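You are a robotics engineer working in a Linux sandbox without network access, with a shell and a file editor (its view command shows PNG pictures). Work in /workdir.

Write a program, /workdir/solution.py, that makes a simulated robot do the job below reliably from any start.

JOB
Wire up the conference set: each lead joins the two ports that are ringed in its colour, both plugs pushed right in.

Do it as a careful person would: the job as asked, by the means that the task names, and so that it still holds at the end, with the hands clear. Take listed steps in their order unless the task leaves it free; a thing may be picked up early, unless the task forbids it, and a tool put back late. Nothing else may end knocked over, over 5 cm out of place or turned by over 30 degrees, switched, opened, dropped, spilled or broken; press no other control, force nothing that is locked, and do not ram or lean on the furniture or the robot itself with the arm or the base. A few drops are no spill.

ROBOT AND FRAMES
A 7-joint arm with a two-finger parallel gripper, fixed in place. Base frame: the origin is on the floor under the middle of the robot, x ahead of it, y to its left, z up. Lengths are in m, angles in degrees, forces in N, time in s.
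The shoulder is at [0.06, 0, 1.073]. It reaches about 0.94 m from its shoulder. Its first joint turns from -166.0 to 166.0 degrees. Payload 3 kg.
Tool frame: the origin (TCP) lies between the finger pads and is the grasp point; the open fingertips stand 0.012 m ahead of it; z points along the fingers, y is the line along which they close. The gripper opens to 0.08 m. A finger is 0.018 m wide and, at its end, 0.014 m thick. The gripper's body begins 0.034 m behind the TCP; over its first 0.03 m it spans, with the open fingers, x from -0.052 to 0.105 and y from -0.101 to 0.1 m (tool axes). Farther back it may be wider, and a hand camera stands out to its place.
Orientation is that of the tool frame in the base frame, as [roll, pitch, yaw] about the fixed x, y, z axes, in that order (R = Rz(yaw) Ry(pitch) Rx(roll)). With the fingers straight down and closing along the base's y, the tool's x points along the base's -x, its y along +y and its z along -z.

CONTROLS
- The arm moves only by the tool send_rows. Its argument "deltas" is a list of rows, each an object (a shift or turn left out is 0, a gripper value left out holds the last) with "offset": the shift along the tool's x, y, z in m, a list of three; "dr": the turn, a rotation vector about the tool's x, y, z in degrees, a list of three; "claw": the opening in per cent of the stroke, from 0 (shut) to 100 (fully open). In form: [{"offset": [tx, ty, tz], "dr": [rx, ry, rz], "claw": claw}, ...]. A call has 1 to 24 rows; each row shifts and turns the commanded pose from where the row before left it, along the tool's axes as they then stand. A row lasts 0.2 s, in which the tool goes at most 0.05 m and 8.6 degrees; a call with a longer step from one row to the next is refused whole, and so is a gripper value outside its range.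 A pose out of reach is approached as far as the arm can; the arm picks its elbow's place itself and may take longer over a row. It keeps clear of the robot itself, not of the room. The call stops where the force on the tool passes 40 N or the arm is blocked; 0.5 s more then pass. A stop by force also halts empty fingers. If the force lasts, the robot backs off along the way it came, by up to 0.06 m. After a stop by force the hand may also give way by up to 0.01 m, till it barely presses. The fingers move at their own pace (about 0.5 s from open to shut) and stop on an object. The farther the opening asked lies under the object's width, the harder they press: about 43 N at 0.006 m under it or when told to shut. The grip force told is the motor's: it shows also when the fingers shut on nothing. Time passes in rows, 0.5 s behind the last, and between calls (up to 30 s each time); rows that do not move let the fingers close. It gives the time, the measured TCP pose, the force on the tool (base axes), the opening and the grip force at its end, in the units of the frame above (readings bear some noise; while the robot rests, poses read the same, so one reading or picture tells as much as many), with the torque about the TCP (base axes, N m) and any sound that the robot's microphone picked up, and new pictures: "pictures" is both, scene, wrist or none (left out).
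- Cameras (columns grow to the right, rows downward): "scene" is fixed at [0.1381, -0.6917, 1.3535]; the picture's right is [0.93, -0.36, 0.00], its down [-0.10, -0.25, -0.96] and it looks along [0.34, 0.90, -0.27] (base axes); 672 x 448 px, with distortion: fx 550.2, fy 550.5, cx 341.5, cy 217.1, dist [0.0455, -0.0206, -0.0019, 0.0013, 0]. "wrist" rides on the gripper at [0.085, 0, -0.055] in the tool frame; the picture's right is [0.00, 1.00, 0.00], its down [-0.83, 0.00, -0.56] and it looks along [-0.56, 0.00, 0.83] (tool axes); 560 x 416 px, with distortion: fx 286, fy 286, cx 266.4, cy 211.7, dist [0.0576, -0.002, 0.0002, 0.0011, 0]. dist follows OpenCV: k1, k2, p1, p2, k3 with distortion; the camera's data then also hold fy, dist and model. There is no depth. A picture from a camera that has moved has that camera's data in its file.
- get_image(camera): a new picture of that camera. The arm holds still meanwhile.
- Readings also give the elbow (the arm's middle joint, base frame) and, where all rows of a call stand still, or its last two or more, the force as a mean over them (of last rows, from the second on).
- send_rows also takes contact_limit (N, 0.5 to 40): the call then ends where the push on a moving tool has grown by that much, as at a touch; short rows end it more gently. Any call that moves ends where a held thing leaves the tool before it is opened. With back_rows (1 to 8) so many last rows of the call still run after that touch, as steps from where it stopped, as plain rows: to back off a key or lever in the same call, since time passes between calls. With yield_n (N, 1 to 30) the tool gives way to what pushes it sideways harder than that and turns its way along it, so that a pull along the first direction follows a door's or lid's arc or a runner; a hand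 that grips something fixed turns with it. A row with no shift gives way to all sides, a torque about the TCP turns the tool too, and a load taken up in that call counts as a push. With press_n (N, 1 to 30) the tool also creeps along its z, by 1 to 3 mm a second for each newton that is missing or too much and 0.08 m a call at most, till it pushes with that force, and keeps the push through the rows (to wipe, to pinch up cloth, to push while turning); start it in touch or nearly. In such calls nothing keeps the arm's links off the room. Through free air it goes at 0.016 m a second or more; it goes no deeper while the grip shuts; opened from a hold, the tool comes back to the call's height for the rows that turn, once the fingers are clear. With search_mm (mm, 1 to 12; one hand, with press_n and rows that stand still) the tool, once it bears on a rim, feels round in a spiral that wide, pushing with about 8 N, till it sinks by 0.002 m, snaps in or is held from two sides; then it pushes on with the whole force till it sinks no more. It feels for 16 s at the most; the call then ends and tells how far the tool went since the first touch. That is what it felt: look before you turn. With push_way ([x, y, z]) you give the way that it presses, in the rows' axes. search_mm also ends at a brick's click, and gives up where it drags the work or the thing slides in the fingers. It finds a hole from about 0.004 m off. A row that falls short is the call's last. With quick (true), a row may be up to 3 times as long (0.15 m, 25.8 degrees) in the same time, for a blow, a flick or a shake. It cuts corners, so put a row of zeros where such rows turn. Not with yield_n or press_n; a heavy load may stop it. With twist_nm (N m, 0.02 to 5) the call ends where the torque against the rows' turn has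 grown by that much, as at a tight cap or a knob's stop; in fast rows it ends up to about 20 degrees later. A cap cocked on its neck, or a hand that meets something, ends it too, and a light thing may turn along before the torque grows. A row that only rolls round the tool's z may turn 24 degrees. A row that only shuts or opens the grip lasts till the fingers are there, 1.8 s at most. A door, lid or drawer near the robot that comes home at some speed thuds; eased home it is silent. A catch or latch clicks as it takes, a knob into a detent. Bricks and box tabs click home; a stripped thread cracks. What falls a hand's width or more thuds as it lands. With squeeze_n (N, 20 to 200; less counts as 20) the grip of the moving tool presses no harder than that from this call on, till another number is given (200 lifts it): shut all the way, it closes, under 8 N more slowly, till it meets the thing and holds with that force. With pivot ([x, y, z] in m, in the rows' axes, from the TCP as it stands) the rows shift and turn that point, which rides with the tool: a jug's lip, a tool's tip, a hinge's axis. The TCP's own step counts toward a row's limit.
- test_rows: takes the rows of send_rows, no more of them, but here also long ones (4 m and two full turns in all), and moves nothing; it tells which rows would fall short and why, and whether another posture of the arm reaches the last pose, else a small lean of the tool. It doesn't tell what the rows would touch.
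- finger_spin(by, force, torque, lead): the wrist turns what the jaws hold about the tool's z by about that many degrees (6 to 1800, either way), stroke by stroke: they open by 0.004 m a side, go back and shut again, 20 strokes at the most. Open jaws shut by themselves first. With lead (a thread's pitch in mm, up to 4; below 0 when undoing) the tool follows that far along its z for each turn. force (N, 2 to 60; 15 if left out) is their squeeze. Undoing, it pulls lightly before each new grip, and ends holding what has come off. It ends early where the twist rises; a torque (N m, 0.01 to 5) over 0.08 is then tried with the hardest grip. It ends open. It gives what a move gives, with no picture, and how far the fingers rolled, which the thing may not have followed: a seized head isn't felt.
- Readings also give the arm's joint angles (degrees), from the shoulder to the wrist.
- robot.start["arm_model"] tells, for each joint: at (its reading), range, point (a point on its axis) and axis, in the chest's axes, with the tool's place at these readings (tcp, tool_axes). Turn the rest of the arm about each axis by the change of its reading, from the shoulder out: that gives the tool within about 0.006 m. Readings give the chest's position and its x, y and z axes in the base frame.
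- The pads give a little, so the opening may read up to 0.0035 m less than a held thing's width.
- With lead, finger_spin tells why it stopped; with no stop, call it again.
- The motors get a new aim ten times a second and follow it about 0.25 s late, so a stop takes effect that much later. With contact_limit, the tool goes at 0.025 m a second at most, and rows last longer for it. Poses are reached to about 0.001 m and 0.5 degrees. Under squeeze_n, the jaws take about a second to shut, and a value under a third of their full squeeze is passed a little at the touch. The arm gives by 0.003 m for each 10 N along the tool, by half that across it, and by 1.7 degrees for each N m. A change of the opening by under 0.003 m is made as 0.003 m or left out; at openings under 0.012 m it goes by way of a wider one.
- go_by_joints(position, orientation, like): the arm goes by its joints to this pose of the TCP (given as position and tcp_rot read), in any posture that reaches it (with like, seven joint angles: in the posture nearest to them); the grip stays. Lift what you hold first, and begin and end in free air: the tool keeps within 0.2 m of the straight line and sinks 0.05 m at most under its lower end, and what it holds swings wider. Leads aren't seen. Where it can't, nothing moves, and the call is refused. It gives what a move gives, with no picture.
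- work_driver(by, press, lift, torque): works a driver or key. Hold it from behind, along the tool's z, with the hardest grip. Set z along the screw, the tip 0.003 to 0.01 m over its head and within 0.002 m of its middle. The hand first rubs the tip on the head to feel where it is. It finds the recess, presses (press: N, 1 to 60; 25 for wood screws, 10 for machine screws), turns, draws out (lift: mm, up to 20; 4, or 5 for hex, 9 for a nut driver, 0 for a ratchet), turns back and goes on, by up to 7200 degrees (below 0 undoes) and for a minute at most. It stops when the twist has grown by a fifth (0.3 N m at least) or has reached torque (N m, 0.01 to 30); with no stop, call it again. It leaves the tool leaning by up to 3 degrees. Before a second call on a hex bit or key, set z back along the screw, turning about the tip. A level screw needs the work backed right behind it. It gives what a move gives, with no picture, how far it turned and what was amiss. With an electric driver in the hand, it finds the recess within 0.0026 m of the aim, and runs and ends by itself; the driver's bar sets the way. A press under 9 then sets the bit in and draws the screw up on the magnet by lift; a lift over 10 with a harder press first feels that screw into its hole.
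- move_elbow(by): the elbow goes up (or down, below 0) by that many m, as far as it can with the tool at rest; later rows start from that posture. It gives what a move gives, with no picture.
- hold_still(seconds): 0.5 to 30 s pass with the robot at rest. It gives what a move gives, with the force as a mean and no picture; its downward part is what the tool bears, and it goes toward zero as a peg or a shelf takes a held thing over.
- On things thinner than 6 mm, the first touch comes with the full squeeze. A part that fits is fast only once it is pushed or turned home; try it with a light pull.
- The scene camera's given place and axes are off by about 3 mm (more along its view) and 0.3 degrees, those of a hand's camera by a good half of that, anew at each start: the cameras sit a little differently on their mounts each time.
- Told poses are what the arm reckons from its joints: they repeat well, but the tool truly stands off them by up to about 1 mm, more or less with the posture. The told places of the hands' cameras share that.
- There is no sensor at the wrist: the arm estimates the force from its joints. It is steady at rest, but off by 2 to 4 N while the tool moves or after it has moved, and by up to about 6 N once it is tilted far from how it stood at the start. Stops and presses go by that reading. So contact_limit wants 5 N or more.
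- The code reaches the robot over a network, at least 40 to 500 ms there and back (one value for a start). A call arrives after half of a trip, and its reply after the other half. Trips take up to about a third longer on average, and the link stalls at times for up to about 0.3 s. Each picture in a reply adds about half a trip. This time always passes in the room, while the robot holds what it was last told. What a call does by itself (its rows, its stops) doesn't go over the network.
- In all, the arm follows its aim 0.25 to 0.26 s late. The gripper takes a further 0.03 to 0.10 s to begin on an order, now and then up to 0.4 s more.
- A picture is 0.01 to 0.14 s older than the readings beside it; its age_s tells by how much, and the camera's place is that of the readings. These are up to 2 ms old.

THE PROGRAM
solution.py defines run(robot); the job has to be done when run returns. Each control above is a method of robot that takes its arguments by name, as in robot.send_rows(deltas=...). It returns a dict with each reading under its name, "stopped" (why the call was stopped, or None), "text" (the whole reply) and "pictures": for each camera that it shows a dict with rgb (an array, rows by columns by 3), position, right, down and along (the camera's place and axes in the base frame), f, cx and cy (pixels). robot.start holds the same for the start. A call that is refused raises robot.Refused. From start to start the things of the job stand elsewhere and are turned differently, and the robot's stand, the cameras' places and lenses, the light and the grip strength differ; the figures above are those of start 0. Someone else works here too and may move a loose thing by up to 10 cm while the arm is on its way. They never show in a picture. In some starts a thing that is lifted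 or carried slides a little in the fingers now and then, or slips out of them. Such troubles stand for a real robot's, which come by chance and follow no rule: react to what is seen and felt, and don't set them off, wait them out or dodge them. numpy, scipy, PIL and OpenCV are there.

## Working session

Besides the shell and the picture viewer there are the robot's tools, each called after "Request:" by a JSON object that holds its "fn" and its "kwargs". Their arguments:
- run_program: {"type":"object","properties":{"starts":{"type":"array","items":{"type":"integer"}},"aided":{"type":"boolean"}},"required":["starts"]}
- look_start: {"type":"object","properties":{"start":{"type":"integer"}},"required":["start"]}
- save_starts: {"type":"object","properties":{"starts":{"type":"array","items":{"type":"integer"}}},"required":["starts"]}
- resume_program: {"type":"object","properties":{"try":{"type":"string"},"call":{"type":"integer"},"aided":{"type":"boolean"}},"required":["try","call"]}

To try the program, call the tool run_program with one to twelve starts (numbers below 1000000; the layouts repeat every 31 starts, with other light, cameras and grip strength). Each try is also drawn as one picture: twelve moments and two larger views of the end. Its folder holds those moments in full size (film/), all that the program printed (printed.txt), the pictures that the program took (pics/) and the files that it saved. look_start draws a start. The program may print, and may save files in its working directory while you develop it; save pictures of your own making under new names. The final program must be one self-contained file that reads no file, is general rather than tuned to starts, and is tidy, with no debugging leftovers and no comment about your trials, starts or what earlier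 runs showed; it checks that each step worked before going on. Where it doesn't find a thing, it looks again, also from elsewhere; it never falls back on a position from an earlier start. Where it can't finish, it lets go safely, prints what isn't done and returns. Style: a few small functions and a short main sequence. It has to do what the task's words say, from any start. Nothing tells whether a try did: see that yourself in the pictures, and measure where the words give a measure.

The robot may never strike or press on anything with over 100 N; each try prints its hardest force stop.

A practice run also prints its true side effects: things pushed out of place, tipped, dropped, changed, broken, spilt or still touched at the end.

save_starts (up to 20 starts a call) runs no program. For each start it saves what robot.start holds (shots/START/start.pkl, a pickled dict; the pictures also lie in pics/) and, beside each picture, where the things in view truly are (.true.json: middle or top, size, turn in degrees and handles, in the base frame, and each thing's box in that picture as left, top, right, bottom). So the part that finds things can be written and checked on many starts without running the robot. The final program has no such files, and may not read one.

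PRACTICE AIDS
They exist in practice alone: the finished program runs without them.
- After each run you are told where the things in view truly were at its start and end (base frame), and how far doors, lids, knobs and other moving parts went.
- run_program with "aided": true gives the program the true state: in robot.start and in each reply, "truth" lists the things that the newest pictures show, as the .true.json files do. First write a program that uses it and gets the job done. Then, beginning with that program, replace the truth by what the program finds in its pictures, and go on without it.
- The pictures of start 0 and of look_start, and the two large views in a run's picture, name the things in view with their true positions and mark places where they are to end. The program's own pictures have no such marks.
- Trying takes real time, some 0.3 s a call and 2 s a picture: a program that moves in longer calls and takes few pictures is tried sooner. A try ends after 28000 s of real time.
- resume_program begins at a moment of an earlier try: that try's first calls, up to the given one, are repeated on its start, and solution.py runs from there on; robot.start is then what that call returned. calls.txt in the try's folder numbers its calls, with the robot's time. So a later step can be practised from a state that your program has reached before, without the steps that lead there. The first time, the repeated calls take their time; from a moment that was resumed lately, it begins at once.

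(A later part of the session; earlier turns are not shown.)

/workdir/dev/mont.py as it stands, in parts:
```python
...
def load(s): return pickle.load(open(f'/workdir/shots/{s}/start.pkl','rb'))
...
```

View /workdir/viz/s0.png

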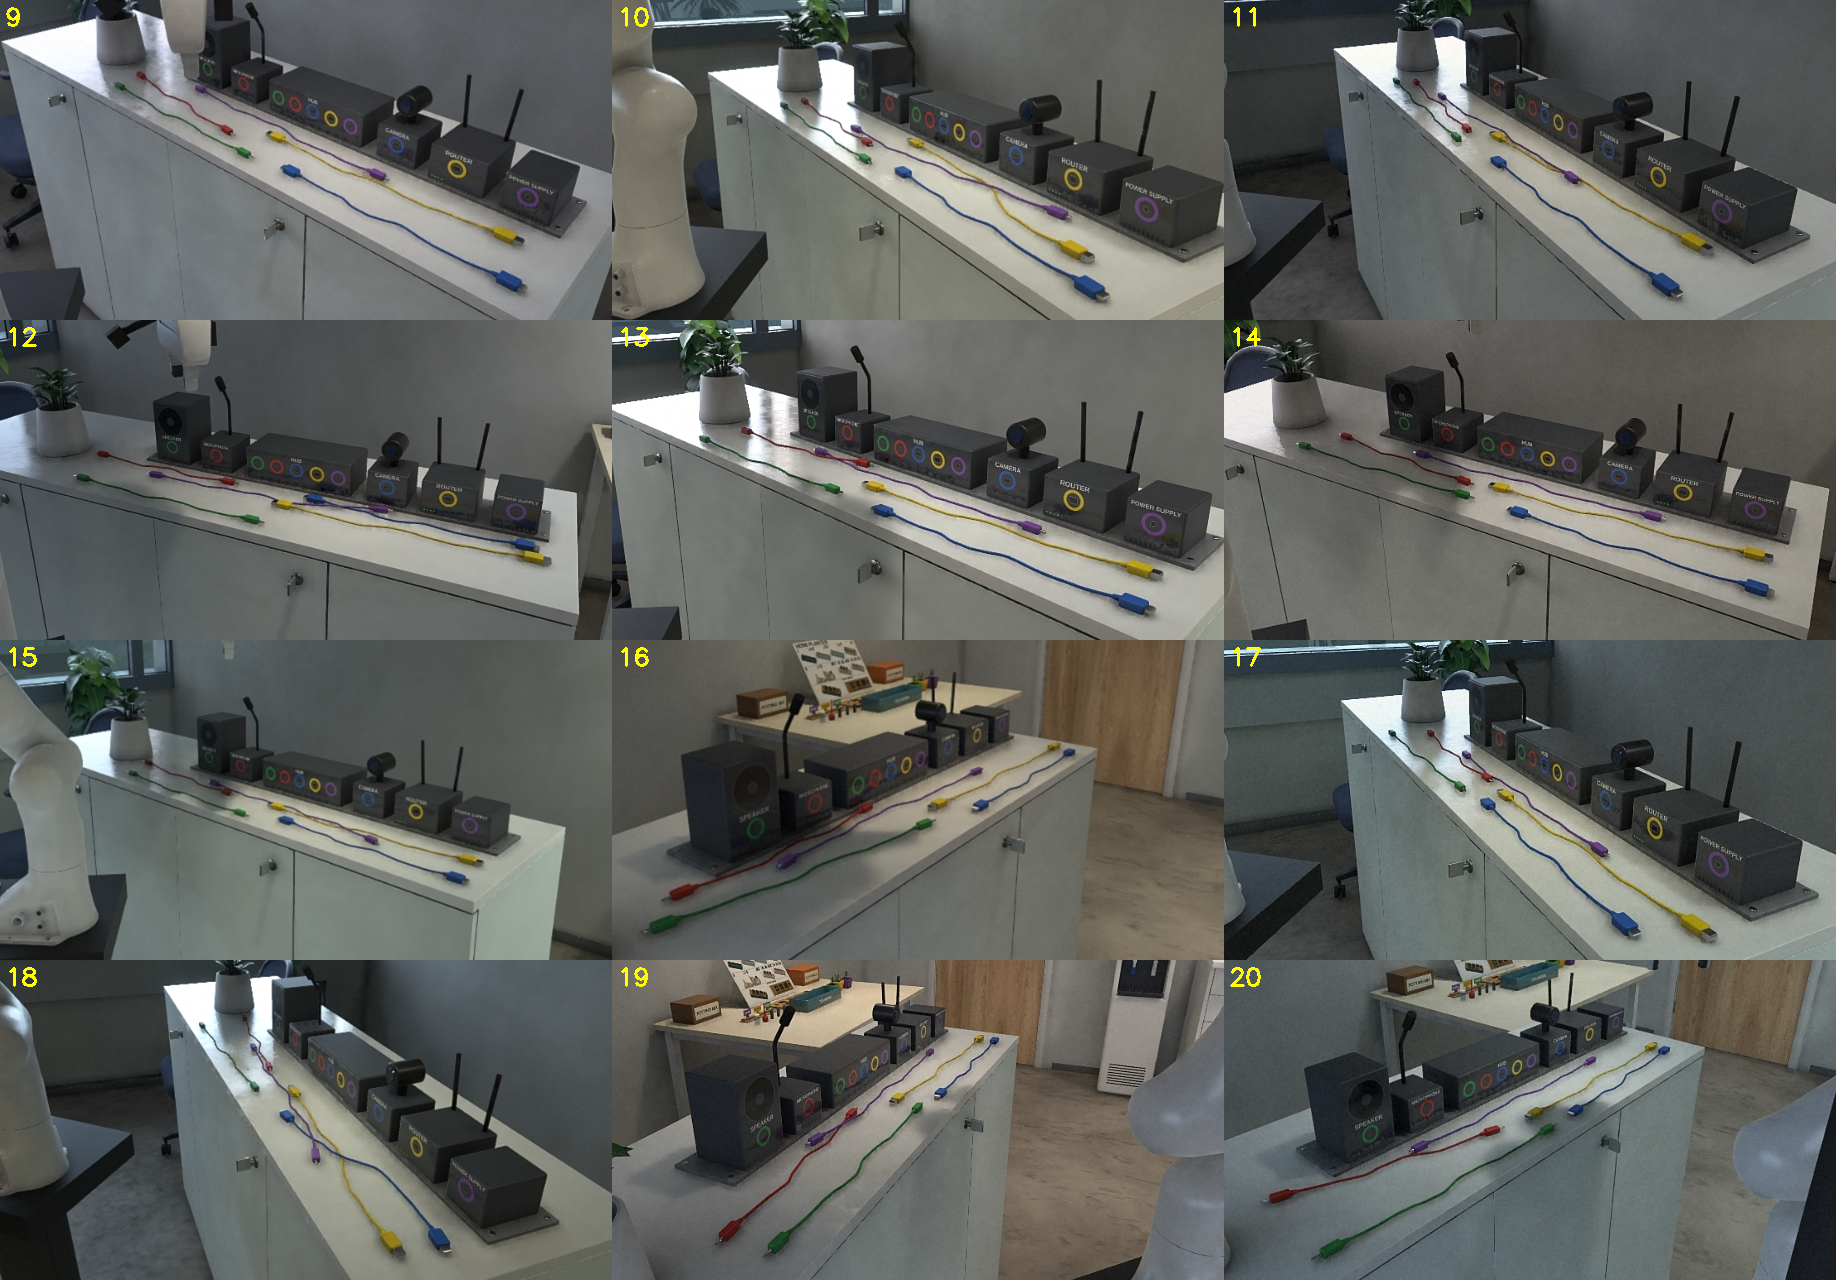

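View /workdir/viz/s1.png

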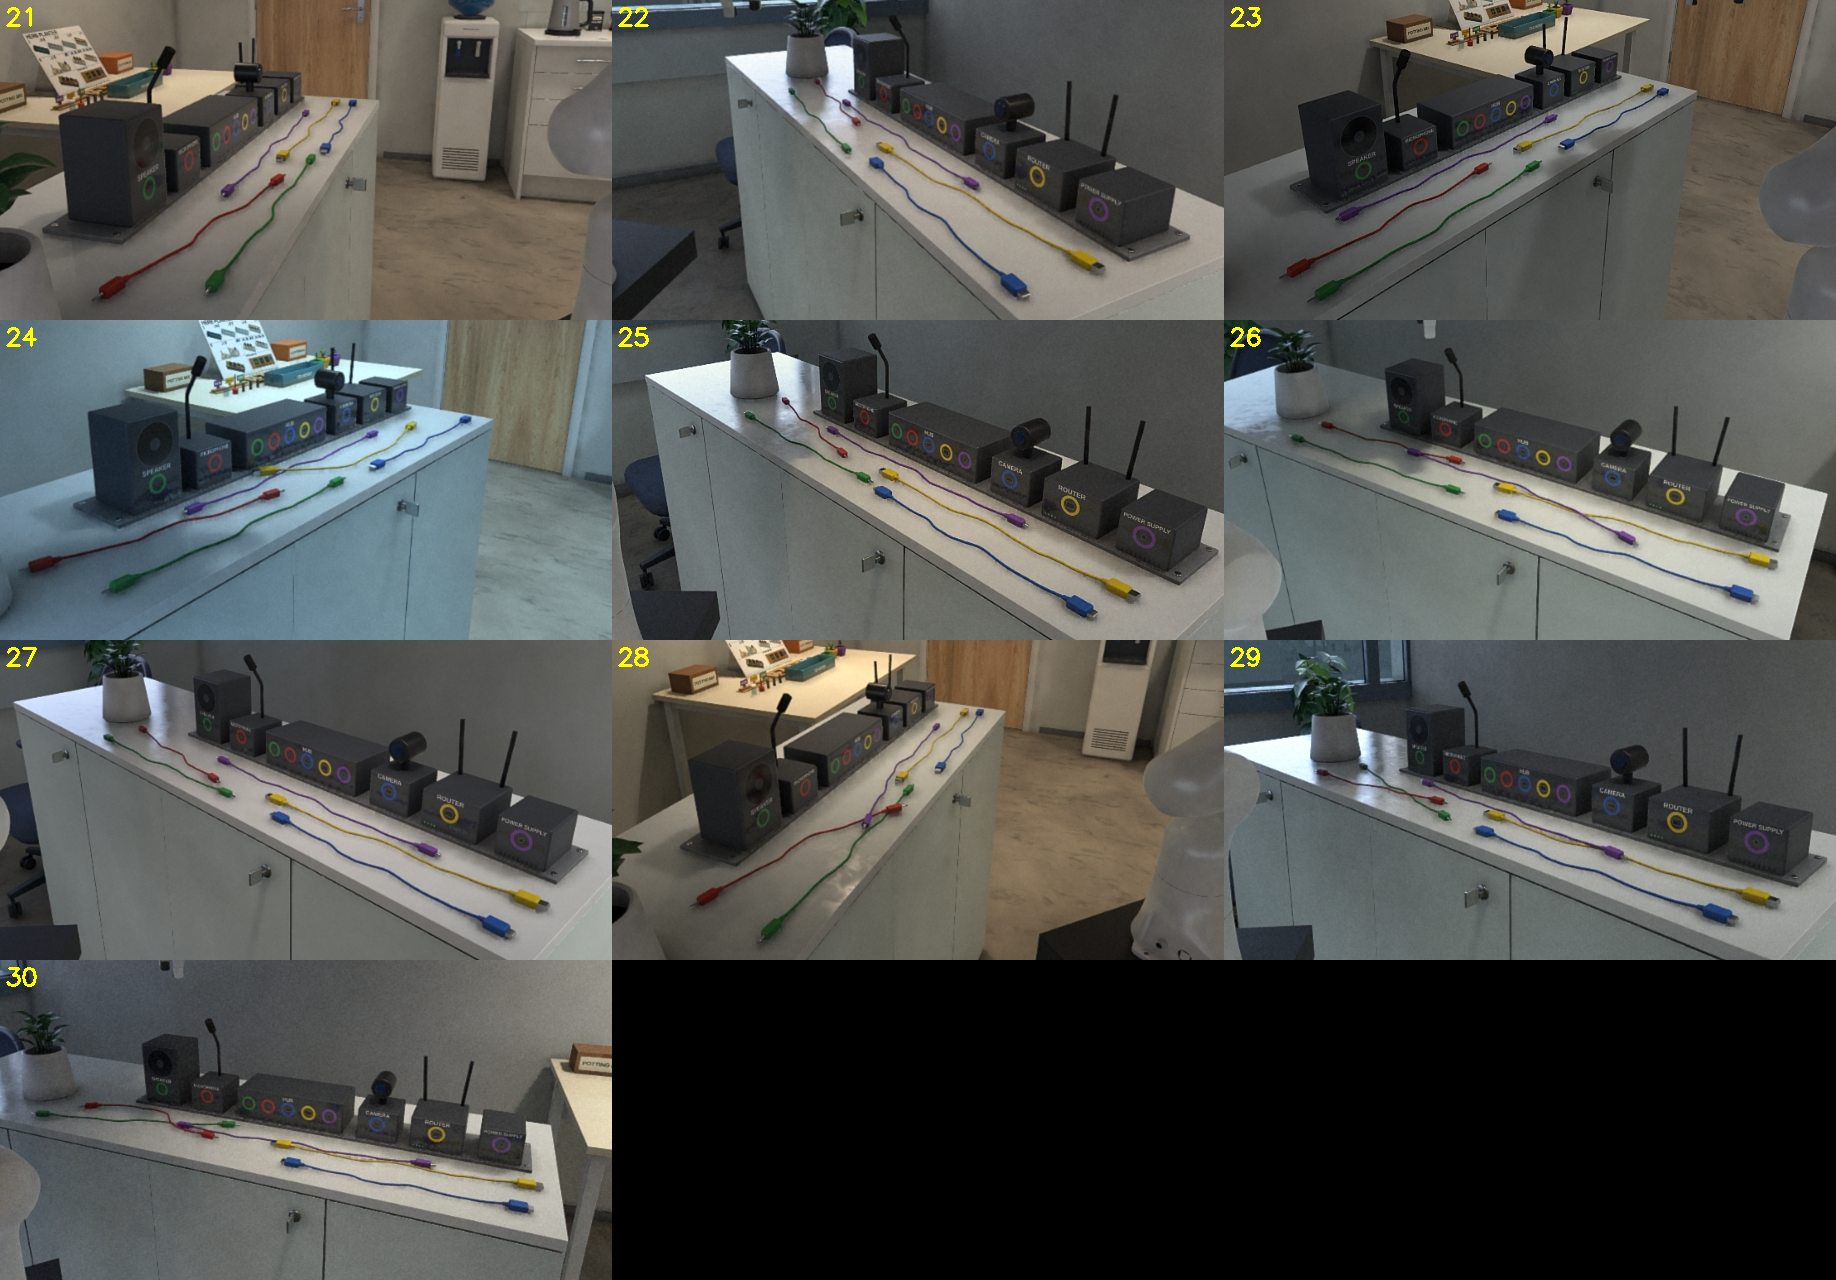

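```bash
cd /workdir; cat > dev/stats.py <<'E'
import json,pickle,numpy as np
for s in range(31):
    d=pickle.load(open(f'shots/{s}/start.pkl','rb'))
    t=json.load(open(f'shots/{s}/pics/000_scene.true.json'))['things']
    t2=json.load(open(f'shots/{s}/pics/000_wrist.true.json'))['things']
    names=set(x['name'] for x in t+t2 if 'plug' not in x['name'] and 'lead' not in x['name'])
    key=[x for x in t+t2 if 'right key' in x['name']]
    k=key[0] if key else None
    print(s,d['position'],names-{'white cupboard right key'}, k and (k['pivot'],k['axis']))
    if not k: continue
    ax=np.array(k['axis']);ax/=np.linalg.norm(ax); u=np.array([ax[1],-ax[0],0]);o=np.array(k['pivot'])
    a0=np.degrees(np.arctan2(ax[1],ax[0]))
    print('    ',' '.join('%s(%d,%d,%d,%d)'%(x['name'][0],(np.array(x['centre'])-o)@u*1e3,(np.array(x['centre'])-o)@ax*1e3,1e3*(x['centre'][2]-o[2]),(x['yaw']-a0+90)%180-90) for x in t if 'plug' in x['name']))
E
python3 dev/stats.py
```

```text
0 [0.3841, 0.1568, 1.2285] set() ([0.472, 0.1, 0.85], [0.75, 0.66, 0.0])
     g(-608,56,82,0) g(-157,61,82,0) b(-56,48,82,0) b(348,55,82,0) r(-575,92,82,1) r(-195,100,82,1) y(-105,120,82,-14) y(351,132,82,-8) p(-242,157,82,0) p(271,117,82,9)
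1 [0.3925, 0.2852, 1.2629] set() None
2 [0.3511, -0.1459, 1.2771] set() None
3 [0.4546, 0.17, 1.286] set() None
4 [0.4516, -0.0097, 1.2674] set() ([0.578, -0.006, 0.85], [0.75, 0.66, 0.0])
     g(-636,56,82,-2) g(-186,37,82,-2) b(-64,43,82,0) b(340,43,82,0) r(-628,122,82,-3) r(-248,101,82,-3) y(-109,97,82,0) y(358,95,82,0) p(-245,165,82,-4) p(279,121,82,-4)
5 [0.5079, 0.043, 1.2481] set() ([0.578, 0.065, 0.85], [0.75, 0.66, 0.0])
     g(-556,142,82,-8) g(-114,66,82,0) b(-41,40,82,2) b(363,57,82,2) r(-593,91,82,0) r(-214,123,82,4) y(-214,164,82,-7) y(250,104,82,-7) p(-398,72,82,-6) p(118,131,83,8)
6 [0.4052, 0.3515, 1.3113] set() None
7 [0.2882, 0.2952, 1.2167] set() ([0.472, 0.1, 0.85], [0.75, 0.66, 0.0])
     g(-587,65,82,-9) g(-141,52,82,1) b(-41,44,82,-2) b(363,25,82,-2) r(-615,27,82,-5) r(-241,61,83,17) y(-113,125,82,0) y(355,131,82,0) p(-390,157,82,-3) p(134,125,83,-5)
8 [0.459, -0.0769, 1.2741] set() ([0.472, 0.029, 0.85], [0.75, 0.66, 0.0])
     g(-613,36,82,2) g(-164,61,82,2) b(-55,47,82,14) b(336,149,82,18) r(-600,77,82,2) r(-220,95,82,2) y(-116,119,82,-3) y(351,91,82,-3) p(-296,131,82,0) p(227,131,82,-2)
9 [0.4177, 0.0291, 1.2399] set() ([0.542, 0.17, 0.85], [0.75, 0.66, 0.0])
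     g(-576,48,82,-1) g(-127,37,82,-1) b(-18,50,82,0) b(386,48,82,0) r(-596,122,82,-7) r(-218,75,82,-7) y(-124,125,82,1) y(343,140,82,1) p(-421,170,82,-2) p(103,149,82,0)
10 [0.3545, 0.4272, 1.2235] set() None
11 [0.3482, 0.1825, 1.2827] set() None
12 [0.3971, 0.1033, 1.2469] set() ([0.578, 0.064, 0.85], [0.75, 0.66, 0.0])
     g(-561,38,82,-1) g(-111,31,82,-1) b(-37,166,82,-1) b(366,158,82,-1) r(-625,171,82,-1) r(-245,164,82,-1) y(-84,114,82,0) y(384,121,82,0) p(-419,124,82,5) p(100,180,83,14)
13 [0.4775, -0.0382, 1.2908] set() None
14 [0.47, 0.1343, 1.2995] set() None
15 [0.4211, 0.064, 1.3028] set() None
16 [0.4662, 0.2977, 1.2667] set() ([0.542, 0.171, 0.85], [0.75, 0.66, 0.0])
     g(-621,140,82,-10) g(-179,60,82,-10) b(-48,28,82,0) b(356,31,82,0) r(-564,189,82,-4) r(-184,185,82,3) y(-89,93,82,-1) y(379,78,82,-1) p(-414,143,82,6) p(109,131,82,-4)
17 [0.2259, 0.3684, 1.2226] set() None
18 [0.3415, 0.3137, 1.2064] set() None
19 [0.5263, -0.0853, 1.2131] set() ([0.542, 0.1, 0.85], [0.75, 0.66, 0.0])
     g(-584,51,82,0) g(-134,57,82,0) b(-45,43,82,0) b(359,44,82,0) r(-593,122,82,5) r(-215,161,82,5) y(-111,112,82,-3) y(357,87,82,-3) p(-334,162,83,-8) p(189,165,82,1)
20 [0.4528, 0.0671, 1.2261] set() ([0.472, 0.17, 0.85], [0.75, 0.66, 0.0])
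     g(-603,45,82,-2) g(-152,29,82,-2) b(-57,34,82,3) b(347,58,82,3) r(-592,206,82,-16) r(-226,102,82,-16) y(-121,87,82,0) y(347,95,82,0) p(-354,158,82,0) p(169,156,82,0)
21 [0.4943, -0.1848, 1.2748] set() None
22 [0.2987, 0.2549, 1.2034] set() ([0.542, 0.171, 0.85], [0.75, 0.66, 0.0])
     g(-563,57,82,-4) g(-114,23,82,-4) b(-24,45,82,-2) b(380,27,82,-2) r(-630,153,82,-7) r(-253,107,82,-7) y(-83,93,82,5) y(383,142,82,5) p(-396,145,82,0) p(127,148,82,0)
23 [0.5369, -0.0092, 1.2217] set() ([0.507, 0.206, 0.85], [0.75, 0.66, 0.0])
     g(-605,25,82,2) g(-155,43,82,2) b(-36,52,82,0) b(368,53,82,0) r(-607,95,82,2) r(-228,108,82,1) y(-105,111,82,-1) y(363,96,82,-1) p(-483,160,82,0) p(42,158,82,0)
24 [0.354, 0.3763, 1.2708] set() None
25 [0.3051, 0.2412, 1.2856] set() None
26 [0.4044, 0.3127, 1.2653] set() None
27 [0.0838, 0.3696, 1.2781] set() None
28 [0.4103, -0.0459, 1.2751] set() None
29 [0.2294, 0.3751, 1.2801] set() None
30 [0.443, 0.2697, 1.2913] set() None
```

```bash
cd /workdir; cat > dev/stats2.py <<'E'
import json,pickle,numpy as np
for s in range(31):
    d=pickle.load(open(f'shots/{s}/start.pkl','rb'))
    t=json.load(open(f'shots/{s}/pics/000_scene.true.json'))['things']
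    P=[x for x in t if 'plug' in x['name']]
    c=np.array([x['centre'] for x in P])
    r=np.linalg.norm(c-[0.06,0,1.073],axis=1)
    p=d['pictures']
    print(s,len(P),np.round(c.mean(0),3),'yaw',np.median([x['yaw']%180 for x in P]),'reach %.2f %.2f'%(r.min(),r.max()),d['joint angles'][:],p['wrist']['f'],p['scene']['f'],np.round(p['scene']['position'],2), set(tuple(x['size']) for x in P)-{(.013,.013,.054),(.019,.013,.049),(.019,.013,.053),(.013,.013,.05)},set(x['tilt'] for x in P))
E
python3 dev/stats2.py; python3 -c "import mujoco" ; pip list 2>/dev/null | head -40
```

```text
0 10 [0.479 0.235 0.932] yaw 42.0 reach 0.46 0.76 [20.1, -35.7, 4.2, 129.3, 2.3, 86.2, 23.0] 286.0 550.2 [ 0.14 -0.69  1.35] set() {90}
1 10 [0.589 0.219 0.932] yaw 39.0 reach 0.51 0.88 [37.3, -21.0, 2.7, 112.5, 0.9, 88.5, 39.8] 286.0 589.1 [ 0.54 -0.82  1.28] set() {88, 90}
2 10 [0.511 0.141 0.932] yaw 38.0 reach 0.44 0.83 [-16.2, -40.0, -6.5, 124.7, -4.3, 95.0, -21.6] 286.0 547.8 [ 0.47 -0.83  1.51] set() {90}
3 10 [0.556 0.221 0.932] yaw 40.0 reach 0.51 0.89 [19.5, -21.6, 3.0, 109.6, 1.1, 92.0, 22.2] 286.0 572.8 [ 0.79 -0.79  1.31] set() {88, 90}
4 10 [0.569 0.138 0.932] yaw 39.0 reach 0.47 0.87 [-0.3, -28.7, -0.8, 118.4, -0.4, 90.4, -1.0] 286.0 582.7 [ 0.47 -0.81  1.46] set() {90}
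5 10 [0.56  0.236 0.932] yaw 41.5 reach 0.53 0.83 [1.9, -19.4, 2.9, 113.3, 1.0, 86.1, 4.6] 286.0 534.7 [ 0.55 -0.72  1.52] set() {88, 90}
6 10 [0.546 0.308 0.932] yaw 44.0 reach 0.55 0.84 [43.7, -9.3, 1.6, 93.6, 0.2, 95.6, 45.2] 286.0 610.6 [ 0.24 -1.02  1.45] set() {90}
7 10 [0.449 0.25  0.932] yaw 39.0 reach 0.45 0.76 [46.1, -33.6, 4.6, 129.5, 2.6, 84.0, 49.7] 286.0 560.0 [ 0.23 -0.73  1.35] set() {88, 90}
8 10 [0.466 0.178 0.932] yaw 44.0 reach 0.42 0.77 [-5.8, -26.1, -3.8, 115.2, -1.7, 90.9, -9.2] 286.0 550.9 [ 0.6  -0.78  1.39] set() {90}
9 10 [0.532 0.328 0.932] yaw 40.5 reach 0.53 0.83 [0.8, -35.5, 2.7, 127.5, 1.6, 87.9, 3.0] 286.0 562.3 [ 0.46 -0.65  1.5 ] set() {90}
10 10 [0.442 0.196 0.932] yaw 40.0 reach 0.40 0.71 [54.7, -7.7, 0.8, 105.0, -0.1, 82.6, 55.3] 286.0 563.0 [ 0.61 -0.79  1.3 ] set() {90}
11 10 [0.556 0.221 0.932] yaw 41.5 reach 0.50 0.88 [23.2, -37.0, 5.9, 121.9, 3.6, 94.9, 28.2] 286.0 530.5 [ 0.8  -0.76  1.36] set() {88, 90}
12 10 [0.592 0.241 0.932] yaw 40.0 reach 0.52 0.90 [8.4, -36.6, 6.0, 127.0, 3.5, 89.4, 13.1] 286.0 550.1 [ 0.22 -0.73  1.45] set() {88, 90}
13 10 [0.51  0.283 0.932] yaw 44.0 reach 0.48 0.80 [-0.3, -23.1, -3.7, 110.2, -1.5, 92.9, -3.7] 286.0 596.5 [ 0.48 -0.73  1.32] set() {90, 87}
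14 10 [0.548 0.245 0.932] yaw 41.0 reach 0.51 0.84 [12.6, -20.7, 4.3, 106.7, 1.5, 93.9, 16.7] 286.0 557.8 [ 0.27 -0.68  1.47] set() {90}
15 10 [0.505 0.132 0.932] yaw 39.5 reach 0.42 0.84 [2.0, -31.6, 5.4, 115.1, 2.9, 96.4, 6.9] 286.0 610.6 [ 0.38 -1.22  1.42] set() {90}
16 10 [0.54  0.337 0.932] yaw 40.0 reach 0.54 0.81 [36.3, -9.4, 0.0, 100.4, 0.0, 88.9, 36.3] 286.0 610.6 [-0.45  0.57  1.35] set() {90}
17 10 [0.542 0.244 0.932] yaw 41.5 reach 0.50 0.85 [65.3, -27.9, 0.4, 124.4, 0.2, 83.5, 65.7] 286.0 558.2 [ 0.83 -0.72  1.33] set() {90}
18 10 [0.565 0.222 0.932] yaw 38.5 reach 0.52 0.89 [44.9, -25.0, 2.6, 124.3, 1.1, 80.7, 47.1] 286.0 516.1 [ 0.93 -0.71  1.42] set() {88, 90, 91}
19 10 [0.544 0.25  0.932] yaw 42.0 reach 0.52 0.80 [-8.3, -15.7, -1.8, 114.8, -0.5, 80.9, -10.0] 286.0 525.8 [-0.36  0.64  1.37] set() {90, 87}
20 10 [0.463 0.328 0.932] yaw 41.0 reach 0.47 0.78 [5.0, -28.9, 3.6, 124.6, 1.7, 84.2, 8.0] 286.0 556.1 [-0.5   0.48  1.46] set() {90}
21 10 [0.575 0.2   0.932] yaw 42.0 reach 0.53 0.85 [-20.8, -14.7, -1.9, 104.8, -0.5, 89.9, -22.6] 286.0 575.2 [-0.3   0.75  1.27] set() {90}
22 10 [0.535 0.322 0.932] yaw 39.0 reach 0.52 0.85 [42.5, -38.1, 3.2, 134.6, 2.0, 83.4, 44.8] 286.0 545.2 [ 0.81 -0.67  1.33] set() {90}
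23 10 [0.479 0.375 0.932] yaw 42.0 reach 0.53 0.77 [-0.2, -15.2, -0.8, 113.0, -0.2, 82.1, -0.9] 286.0 547.1 [-0.47  0.5   1.43] set() {90}
24 10 [0.522 0.353 0.932] yaw 40.0 reach 0.54 0.80 [49.4, -13.8, 2.2, 104.4, 0.5, 89.4, 51.5] 286.0 599.5 [-0.48  0.57  1.33] set() {89, 90}
25 10 [0.469 0.335 0.932] yaw 41.0 reach 0.50 0.78 [37.0, -36.3, 4.9, 121.1, 2.9, 95.1, 41.2] 286.0 583.1 [ 0.51 -0.68  1.42] set() {90}
26 10 [0.503 0.284 0.932] yaw 44.0 reach 0.50 0.83 [39.0, -16.1, 2.8, 107.5, 0.6, 88.6, 41.5] 286.0 564.2 [ 0.28 -0.66  1.52] set() {90}
27 10 [0.507 0.337 0.932] yaw 41.0 reach 0.53 0.82 [72.9, -32.5, 9.2, 119.2, 5.0, 93.0, 81.0] 286.0 573.2 [ 0.49 -0.66  1.41] set() {90}
28 10 [0.499 0.335 0.933] yaw 43.0 reach 0.54 0.80 [0.0, -35.2, -5.0, 121.9, -2.9, 93.2, -4.2] 286.0 512.1 [-0.4   0.75  1.42] set() {88, 90, 93}
29 10 [0.467 0.249 0.932] yaw 41.0 reach 0.45 0.77 [61.3, -24.9, 3.3, 113.3, 1.4, 91.6, 64.3] 286.0 578.8 [ 0.44 -0.78  1.27] set() {88, 90}
30 10 [0.582 0.148 0.932] yaw 44.5 reach 0.51 0.92 [32.6, -14.6, 2.2, 102.1, 0.5, 92.4, 34.7] 286.0 533.5 [ 0.16 -0.77  1.45] set() {90}
```

```bash
cd /workdir; cat > dev/tri.py <<'E'
import pickle,numpy as np,cv2
d=pickle.load(open('/workdir/shots/4/start.pkl','rb'))
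def ray(p,uv):
    K=np.array([[p['f'],0,p['cx']],[0,p['fy'],p['cy']],[0,0,1]])
    x=cv2.undistortPoints(np.array([[uv]],float),K,np.array(p['dist']))[0,0]
    r=x[0]*p['right']+x[1]*p['down']+p['along'];return r/np.linalg.norm(r)
def tri(obs):
    A=np.zeros((3,3));b=np.zeros(3)
    for p,uv in obs:
        r=ray(p,uv);M=np.eye(3)-np.outer(r,r);A+=M;b+=M@p['position']
    return np.linalg.solve(A,b)
S=d['pictures']['scene'];W=d['pictures']['wrist']
ax=np.array([.7507,.6606,0]);u=np.array([ax[1],-ax[0],0]);o=np.array([0.578,-0.006,0.926])
for n,a,b in [('hg',(337,215),(462,209)),('hr',(355,221),(429,227)),('hb',(374,228),(398,243)),('hy',(395,236),(371,258)),('hp',(416,244),(346,272)),('cam',(467,261),(297,298)),('rou',(532,285),(250,325)),('pow',(610,311),(209,349)),('mic',(299,201),(551,189))]:
    X=tri([(S,a),(W,b)]);print(n,X.round(3),np.round([(X-o)@u,(X-o)@ax,X[2]-o[2]],4))
E
python3 dev/tri.py
```

```text
hg [0.6   0.272 0.972] [-0.1942  0.1996  0.0457]
hr [0.631 0.235 0.973] [-0.146   0.1995  0.0468]
hb [0.663 0.198 0.973] [-0.097   0.1984  0.047 ]
hy [0.697 0.164 0.97 ] [-0.0485  0.2017  0.0443]
hp [0.73  0.127 0.97 ] [-1.000e-04  2.019e-01  4.410e-02]
cam [0.799 0.048 0.971] [0.1055 0.2012 0.0451]
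rou [ 0.877 -0.042  0.972] [0.2246 0.2004 0.0457]
pow [ 0.956 -0.132  0.974] [0.344  0.2004 0.0483]
mic [0.537 0.333 0.994] [-0.2812  0.1932  0.0678]
```

```bash
cd /workdir; cat > dev/base.py <<'E'
import numpy as np, cv2, pickle
from scipy.spatial.transform import Rotation as Rot
UP=np.array([0,0,1.])
def rot_of(r): return Rot.from_euler('xyz',r['tcp_rot'],degrees=True).as_matrix()
def tool_rot(yaw,tilt=0.,roll=0.):
    f=np.array([np.cos(np.radians(yaw)),np.sin(np.radians(yaw)),0]);t=np.radians(tilt)
    z=np.sin(t)*f-np.cos(t)*UP; x=-(np.cos(t)*f+np.sin(t)*UP)
    R=np.column_stack([x,np.cross(z,x),z])
    return Rot.from_rotvec(np.radians(roll)*f).as_matrix()@R
class Arm:
    def __init__(s,robot):
        s.r=robot; s.take(robot.start); s.log=[]
    def take(s,r):
        s.last=r; s.p=np.array(r['position']); s.R=rot_of(r); return r
    def rows(s,p,R,step=0.04,turn=8.,p0=None,R0=None):
        p0=s.p if p0 is None else p0; R0=s.R if R0 is None else R0
        rv=Rot.from_matrix(R0.T@R).as_rotvec(); d=np.asarray(p)-p0
        n=int(max(1,np.ceil(np.linalg.norm(d)/step),np.ceil(np.degrees(np.linalg.norm(rv))/turn)))
        out=[]
        for i in range(n):
            Ri=R0@Rot.from_rotvec(rv*i/n).as_matrix()
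            out.append({'offset':(Ri.T@d/n).tolist(),'dr':np.degrees(rv/n).tolist()})
        return out
    def move(s,p,R=None,claw=None,step=0.04,turn=8.,pictures=None,**kw):
        R=s.R if R is None else R
        rows=s.rows(p,R,step,turn)
        if claw is not None: rows[0]['claw']=claw
        while rows:
            part,rows=rows[:24],rows[24:]
            k=dict(kw)
            if pictures and not rows: k['pictures']=pictures
            r=s.take(s.r.send_rows(deltas=part,**k))
            if r['stopped']: print('STOP',r['stopped']);break
        s.err=(np.round((s.p-p)*1e3,2),np.round(np.degrees(Rot.from_matrix(R.T@s.R).as_rotvec()),2))
        return r
    def pic(s,cam='wrist',tag=''):
        r=s.r.get_image(camera=cam); s.log.append((tag,r)); return r['pictures'][cam]
    def save(s): pickle.dump(s.log,open('log.pkl','wb'))
E
cat > dev/e1.py <<'E'
def run(robot):
    a=Arm(robot)
    print([m for m in dir(robot) if not m.startswith('_')])
    v=np.array([.7507,.6606,0]);u=np.array([v[1],-v[0],0]);o=np.array([0.472,0.1,0.926])
    W=lambda U,V,Z:o+U*u+V*v+Z*UP
    yaw=np.degrees(np.arctan2(v[1],v[0]))
    r=a.move(np.array([0.27,-0.33,1.2]),tool_rot(-21)); print(r['text'],a.err)
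    p=a.pic('scene'); print(a.log[-1][1].keys(), a.log[-1][1]['text'])
    a.move(a.p,tool_rot(69),claw=20); a.pic('scene');a.pic()
    a.move(a.p,tool_rot(-111),claw=100); a.pic('scene')
    a.move(W(-0.1,0.05,0.25),tool_rot(yaw)); a.pic(); print(a.err)
    for U in (-0.42,-0.3,-0.2,-0.1,-0.05,0,0.105,0.225,0.34):
        a.move(W(U,0.14,0.06),tool_rot(yaw,20)); print(U,a.err,a.last['joint angles'],a.last['force']); a.pic()
    a.move(W(0.3,0.1,0.15),tool_rot(yaw,20))
    for U,V,s in [(0.348,0.055,-1),(0.351,0.132,-1),(0.271,0.117,-1),(-0.157,0.061,-1),(-0.056,0.048,1),(-0.105,0.12,1)]:
        a.move(W(U,0.07,0.12),tool_rot(yaw+90*s,10));
        a.move(W(U,min(V,0.09),0.03),tool_rot(yaw+90*s,10));print(U,a.err,a.last['joint angles'],a.last['force']); a.pic()
        a.move(W(U,0.07,0.12))
    a.save()
E
cat dev/base.py dev/e1.py > solution.py
```

```text
(no output)
```

Request:
{"fn": "run_program", "kwargs": {"starts": [0], "aided": true}}

```text
start 0: the program ran to its end; ended at 62 s after 52 calls; force stops 0; side effects: none; picture: runs/003_start0/film.png
truly, at the start (base frame, m): green lead middle [0.264, 0.426, 0.928]; green plug middle [0.113, 0.594, 0.932], turned 42.0 degrees; green plug middle [0.414, 0.259, 0.932], turned -138.0 degrees; blue lead middle [0.607, 0.025, 0.929]; blue plug middle [0.471, 0.174, 0.932], turned 42.0 degrees; blue plug middle [0.744, -0.125, 0.932], turned -138.0 degrees; red lead middle [0.289, 0.453, 0.929]; red plug middle [0.161, 0.593, 0.932], turned 43.0 degrees; red plug middle [0.418, 0.313, 0.932], turned -137.0 degrees; yellow lead middle [0.648, 0.094, 0.928]; yellow plug middle [0.493, 0.259, 0.932], turned 27.0 degrees; yellow plug middle [0.804, -0.076, 0.932], turned -147.0 degrees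; purple lead middle [0.585, 0.178, 0.929]; purple plug middle [0.43, 0.386, 0.932], turned 42.0 degrees; purple plug middle [0.74, -0.026, 0.932], turned -129.0 degrees; white cupboard right key middle [0.471, 0.099, 0.856], turned to 0.0 degrees (shut 0.0, open 90.0)
truly, at the end (base frame, m): green lead middle [0.264, 0.426, 0.928]; green plug middle [0.414, 0.259, 0.932], turned -138.0 degrees; blue lead middle [0.607, 0.025, 0.929]; blue plug middle [0.471, 0.174, 0.932], turned 42.0 degrees; blue plug middle [0.744, -0.125, 0.932], turned -138.0 degrees; red lead middle [0.289, 0.453, 0.929]; red plug middle [0.418, 0.313, 0.932], turned -137.0 degrees; yellow lead middle [0.648, 0.094, 0.928]; yellow plug middle [0.493, 0.259, 0.932], turned 27.0 degrees; yellow plug middle [0.804, -0.076, 0.932], turned -147.0 degrees; purple lead middle [0.585, 0.178, 0.929]; purple plug middle [0.43, 0.386, 0.932], turned 42.0 degrees; purple plug middle [0.74, -0.026, 0.932], turned -129.0 degrees; white cupboard right key middle [0.471, 0.099, 0.856], turned to 0.0 degrees (shut 0.0, open 90.0)
truly, parts that move: white cupboard right key turns from 0 (shut) to 90 (open) degrees: 0 at the start, 0 to 0 on the way, 0 at the end
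, 0.0, 159.1]
force: [1.3, 1.1, -0.1]
torque: [-0.21, 0.15, -0.05]
opening: 0.0799
grip_force: 0.2
joint angles: [1.0, -45.2, -41.4, 128.1, -28.0, 89.1, -9.4]
elbow: [-0.1201, -0.058, 1.339]
joints allow a turn about the tool's z of: [150.0, -240.0]
chest position: [-0.0001, 0.0001, 1.0731]
chest axes: [[1.0, -0.0001, 0.0], [0.0001, 1.0, -0.0001], [0.0, 0.0001, 1.0]] (array([-1.1,  0. , -0.7]), array([-0. ,  0. , -0.1]))
dict_keys(['stopped', 'text', 'taken', 'truth', 'pictures']) taken
(array([-2.17,  1.1 ,  0.8 ]), array([-0.2 ,  0.2 , -0.25]))
-0.42 (array([ 1.35, -0.18,  0.9 ]), array([ 0.02, -0.2 ,  0.04])) [45.5, 2.5, 19.3, 135.1, -20.8, 25.3, 40.8] [2.0, -0.4, -0.3]
-0.3 (array([ 0.68, -1.19, -0.4 ]), array([-0.22, -0.2 , -0.05])) [39.4, -3.6, 13.1, 143.7, -8.5, 20.1, 18.6] [-0.7, -0.9, -0.4]
-0.2 (array([-1.38,  0.88, -0.2 ]), array([-0.02,  0.2 ,  0.23])) [36.1, -5.0, 5.9, 145.6, 0.8, 19.6, 0.2] [0.5, -1.0, -2.3]
-0.1 (array([ 0.46,  0.35, -0.3 ]), array([ 0.05,  0.1 , -0.14])) [32.4, -3.4, -1.6, 143.4, 9.8, 20.8, -19.3] [1.5, -0.7, -1.4]
-0.05 (array([-0.77, -0.12,  0.6 ]), array([ 0.11,  0.1 , -0.24])) [30.1, -1.8, -4.6, 141.0, 13.6, 22.1, -27.8] [-0.5, 0.7, -1.6]
0 (array([0.5 , 0.22, 0.  ]), array([-0.28, -0.1 ,  0.33])) [27.5, 1.0, -7.2, 137.2, 18.6, 24.1, -36.5] [-1.2, -0.6, 0.2]
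0.105 (array([0.34, 0.14, 0.4 ]), array([ 0.21,  0.1 , -0.24])) [26.1, 8.4, -16.0, 126.7, 25.0, 30.1, -51.1] [-0.4, 0.5, -1.6]
0.225 (array([ 0.07, -0.28, -0.1 ]), array([-0.15, -0.2 , -0.14])) [16.1, 20.0, -17.1, 109.8, 30.6, 39.5, -62.7] [1.2, -0.4, -0.7]
0.34 (array([-1.3 ,  0.45, -0.2 ]), array([ 0.08, -0.  ,  0.23])) [6.2, 34.0, -16.8, 87.7, 32.1, 50.0, -66.9] [1.5, 0.7, -1.6]
0.348 (array([-0.08,  0.61, -0.2 ]), array([-0.04, -0.3 , -0.25])) [23.7, 34.3, -38.1, 98.2, 18.9, 46.9, 28.3] [0.1, -0.5, -0.2]
0.351 (array([ 0.57, -1.26,  0.3 ]), array([-0.04,  0.3 ,  0.34])) [21.5, 38.4, -35.5, 90.3, 19.1, 50.8, 31.2] [0.2, -1.3, 0.9]
0.271 (array([ 0.11, -1.11,  0.4 ]), array([ 0.17, -0.  , -0.15])) [32.0, 28.4, -38.1, 106.3, 13.9, 44.6, 37.5] [0.2, -0.1, -0.1]
-0.157 (array([ 0.62, -0.66, -0.3 ]), array([ 0.06, -0.1 ,  0.34])) [60.4, -9.0, -22.2, 147.1, -20.1, 42.6, 102.5] [0.2, -0.5, -1.1]
-0.056 (array([-14.24,  47.05,  90.1 ]), array([-14.23,  -0.37, -82.16])) [-79.0, -98.6, 61.6, 122.5, 71.8, 124.0, 118.5] [0.9, 1.1, -0.8]
-0.105 (array([ 14.6 , -49.78,  90.8 ]), array([-13.51,  -0.29, -77.63])) [-85.7, -98.8, 61.5, 120.6, 72.9, 124.5, 118.6] [-0.3, 0.7, -0.2]
```

```bash
cd /workdir; ls runs/003_start0 runs/003_start0/pics | head -70; head -8 runs/003_start0/printed.txt; head -20 runs/003_start0/calls.txt | cut -c1-250; cat > dev/tile.py <<'E'
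import sys,cv2,numpy as np
# tile.py out cols scale [crop x0,y0,x1,y1 | -] files...
out,cols,sc,crop=sys.argv[1],int(sys.argv[2]),float(sys.argv[3]),sys.argv[4]
ims=[]
for f in sys.argv[5:]:
    a=cv2.imread(f)
    if crop!='-':
        x0,y0,x1,y1=map(int,crop.split(','));a=a[y0:y1,x0:x1]
    a=cv2.resize(a,None,fx=sc,fy=sc,interpolation=cv2.INTER_CUBIC if sc>1 else cv2.INTER_AREA)
    cv2.putText(a,f.split('/')[-1][:-4],(3,14),0,0.5,(0,255,255),1)
    ims.append(a)
h=max(a.shape[0] for a in ims);w=max(a.shape[1] for a in ims)
ims=[cv2.copyMakeBorder(a,0,h-a.shape[0],0,w-a.shape[1],0) for a in ims]
while len(ims)%cols: ims.append(ims[0]*0)
cv2.imwrite(out,np.vstack([np.hstack(ims[i:i+cols]) for i in range(0,len(ims),cols)]))
E
python3 dev/tile.py viz/a.png 2 1.2 - $(ls runs/003_start0/pics/*.png | sed -n 3,6p)
```

```text
runs/003_start0:
calls.txt
film
film.png
log.pkl
pics
printed.txt
solution.py

runs/003_start0/pics:
000_scene.json
000_scene.png
000_wrist.json
000_wrist.png
002_scene.json
002_scene.png
004_scene.json
004_scene.png
005_wrist.json
005_wrist.png
008_scene.json
008_scene.png
010_wrist.json
010_wrist.png
013_wrist.json
013_wrist.png
015_wrist.json
015_wrist.png
017_wrist.json
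017_wrist.png
020_wrist.json
020_wrist.png
022_wrist.json
022_wrist.png
024_wrist.json
024_wrist.png
026_wrist.json
026_wrist.png
029_wrist.json
029_wrist.png
031_wrist.json
031_wrist.png
036_wrist.json
036_wrist.png
040_wrist.json
040_wrist.png
045_wrist.json
045_wrist.png
050_wrist.json
050_wrist.png
055_wrist.json
055_wrist.png
059_wrist.json
059_wrist.png
['Refused', 'start']
clock: 3.3
position: [0.2689, -0.33, 1.1993]
tcp_rot: [180.0, 0.0, 159.1]
force: [1.3, 1.1, -0.1]
torque: [-0.21, 0.15, -0.05]
opening: 0.0799
grip_force: 0.2
1 3.3 s send_rows
2 3.4 s get_image
3 6.5 s send_rows
4 6.6 s get_image
5 6.8 s get_image
6 12.0 s send_rows
7 12.1 s get_image
8 16.9 s send_rows
9 17.0 s get_image
10 20.4 s send_rows
11 20.6 s get_image
12 21.8 s send_rows
13 21.9 s get_image
14 24.1 s send_rows
15 24.2 s get_image
16 25.5 s send_rows
17 25.6 s get_image
18 26.7 s send_rows
19 26.8 s get_image
20 27.8 s send_rows
```

View /workdir/viz/a.png

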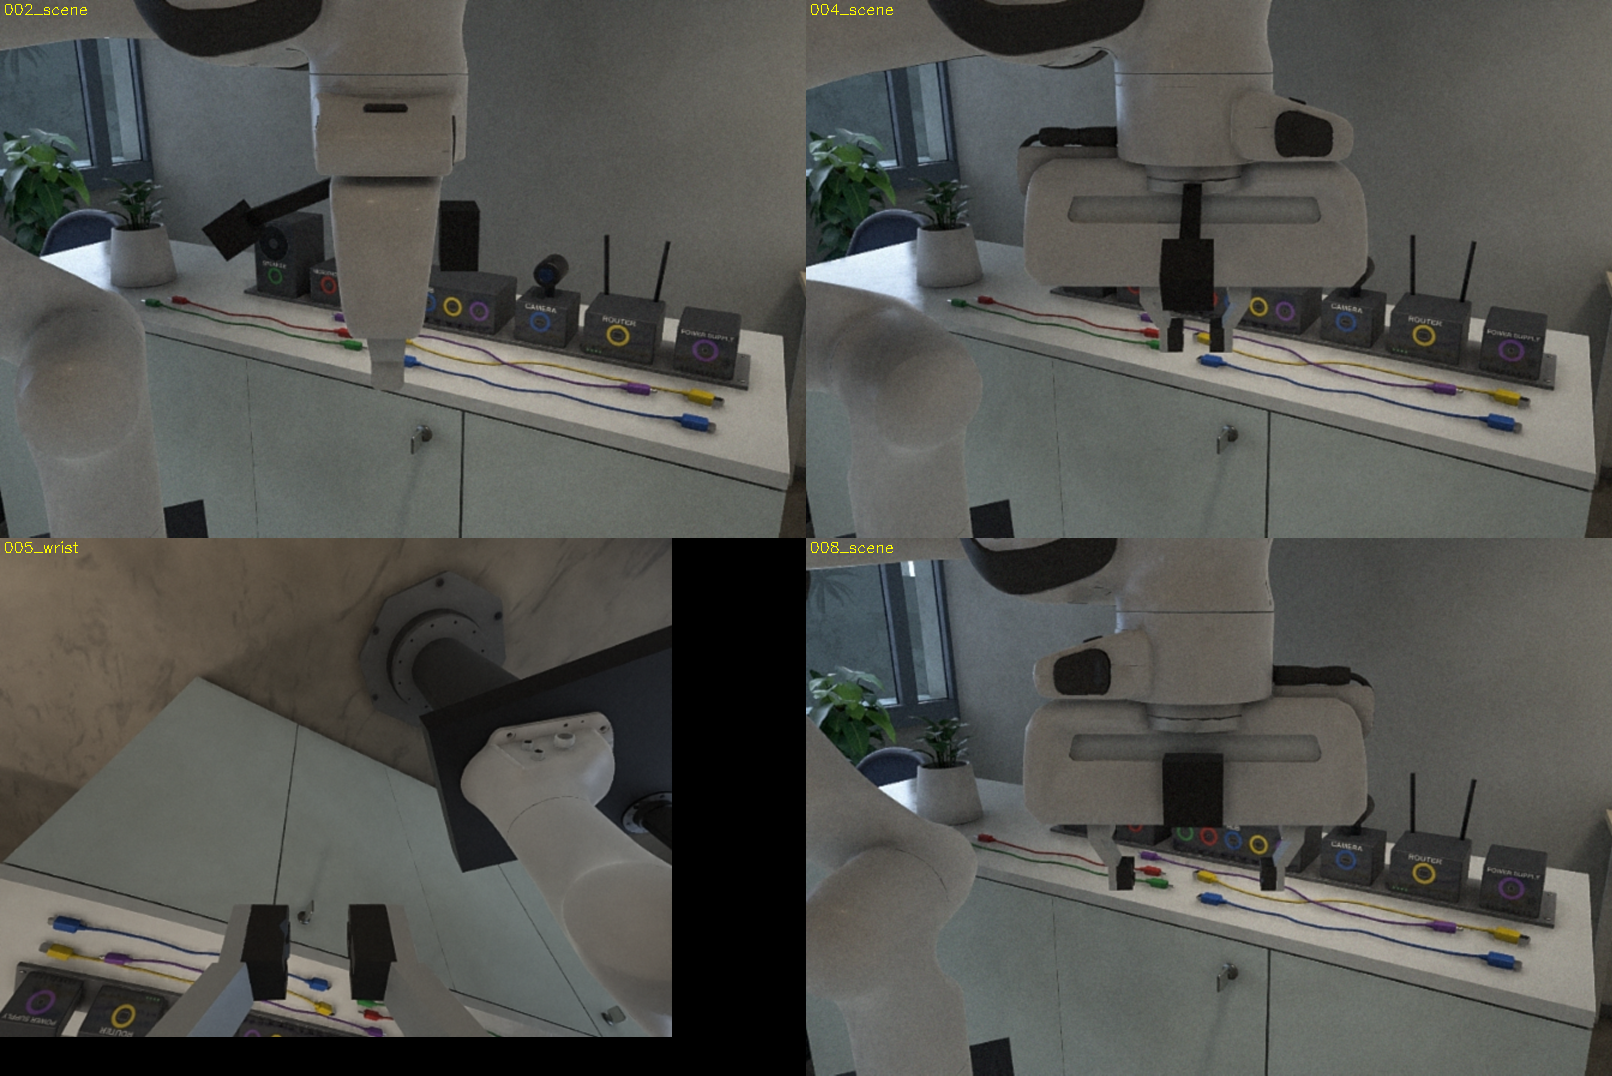

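```bash
cd /workdir; P=runs/003_start0/pics; python3 dev/tile.py viz/a.png 3 1.1 - $P/0{10,13,15,17,20,22,26,29,31}_wrist.png;  python3 dev/tile.py viz/b.png 2 2.2 100,60,440,360 $P/0{36,40,45,50}_wrist.png
```

```text
(no output)
```

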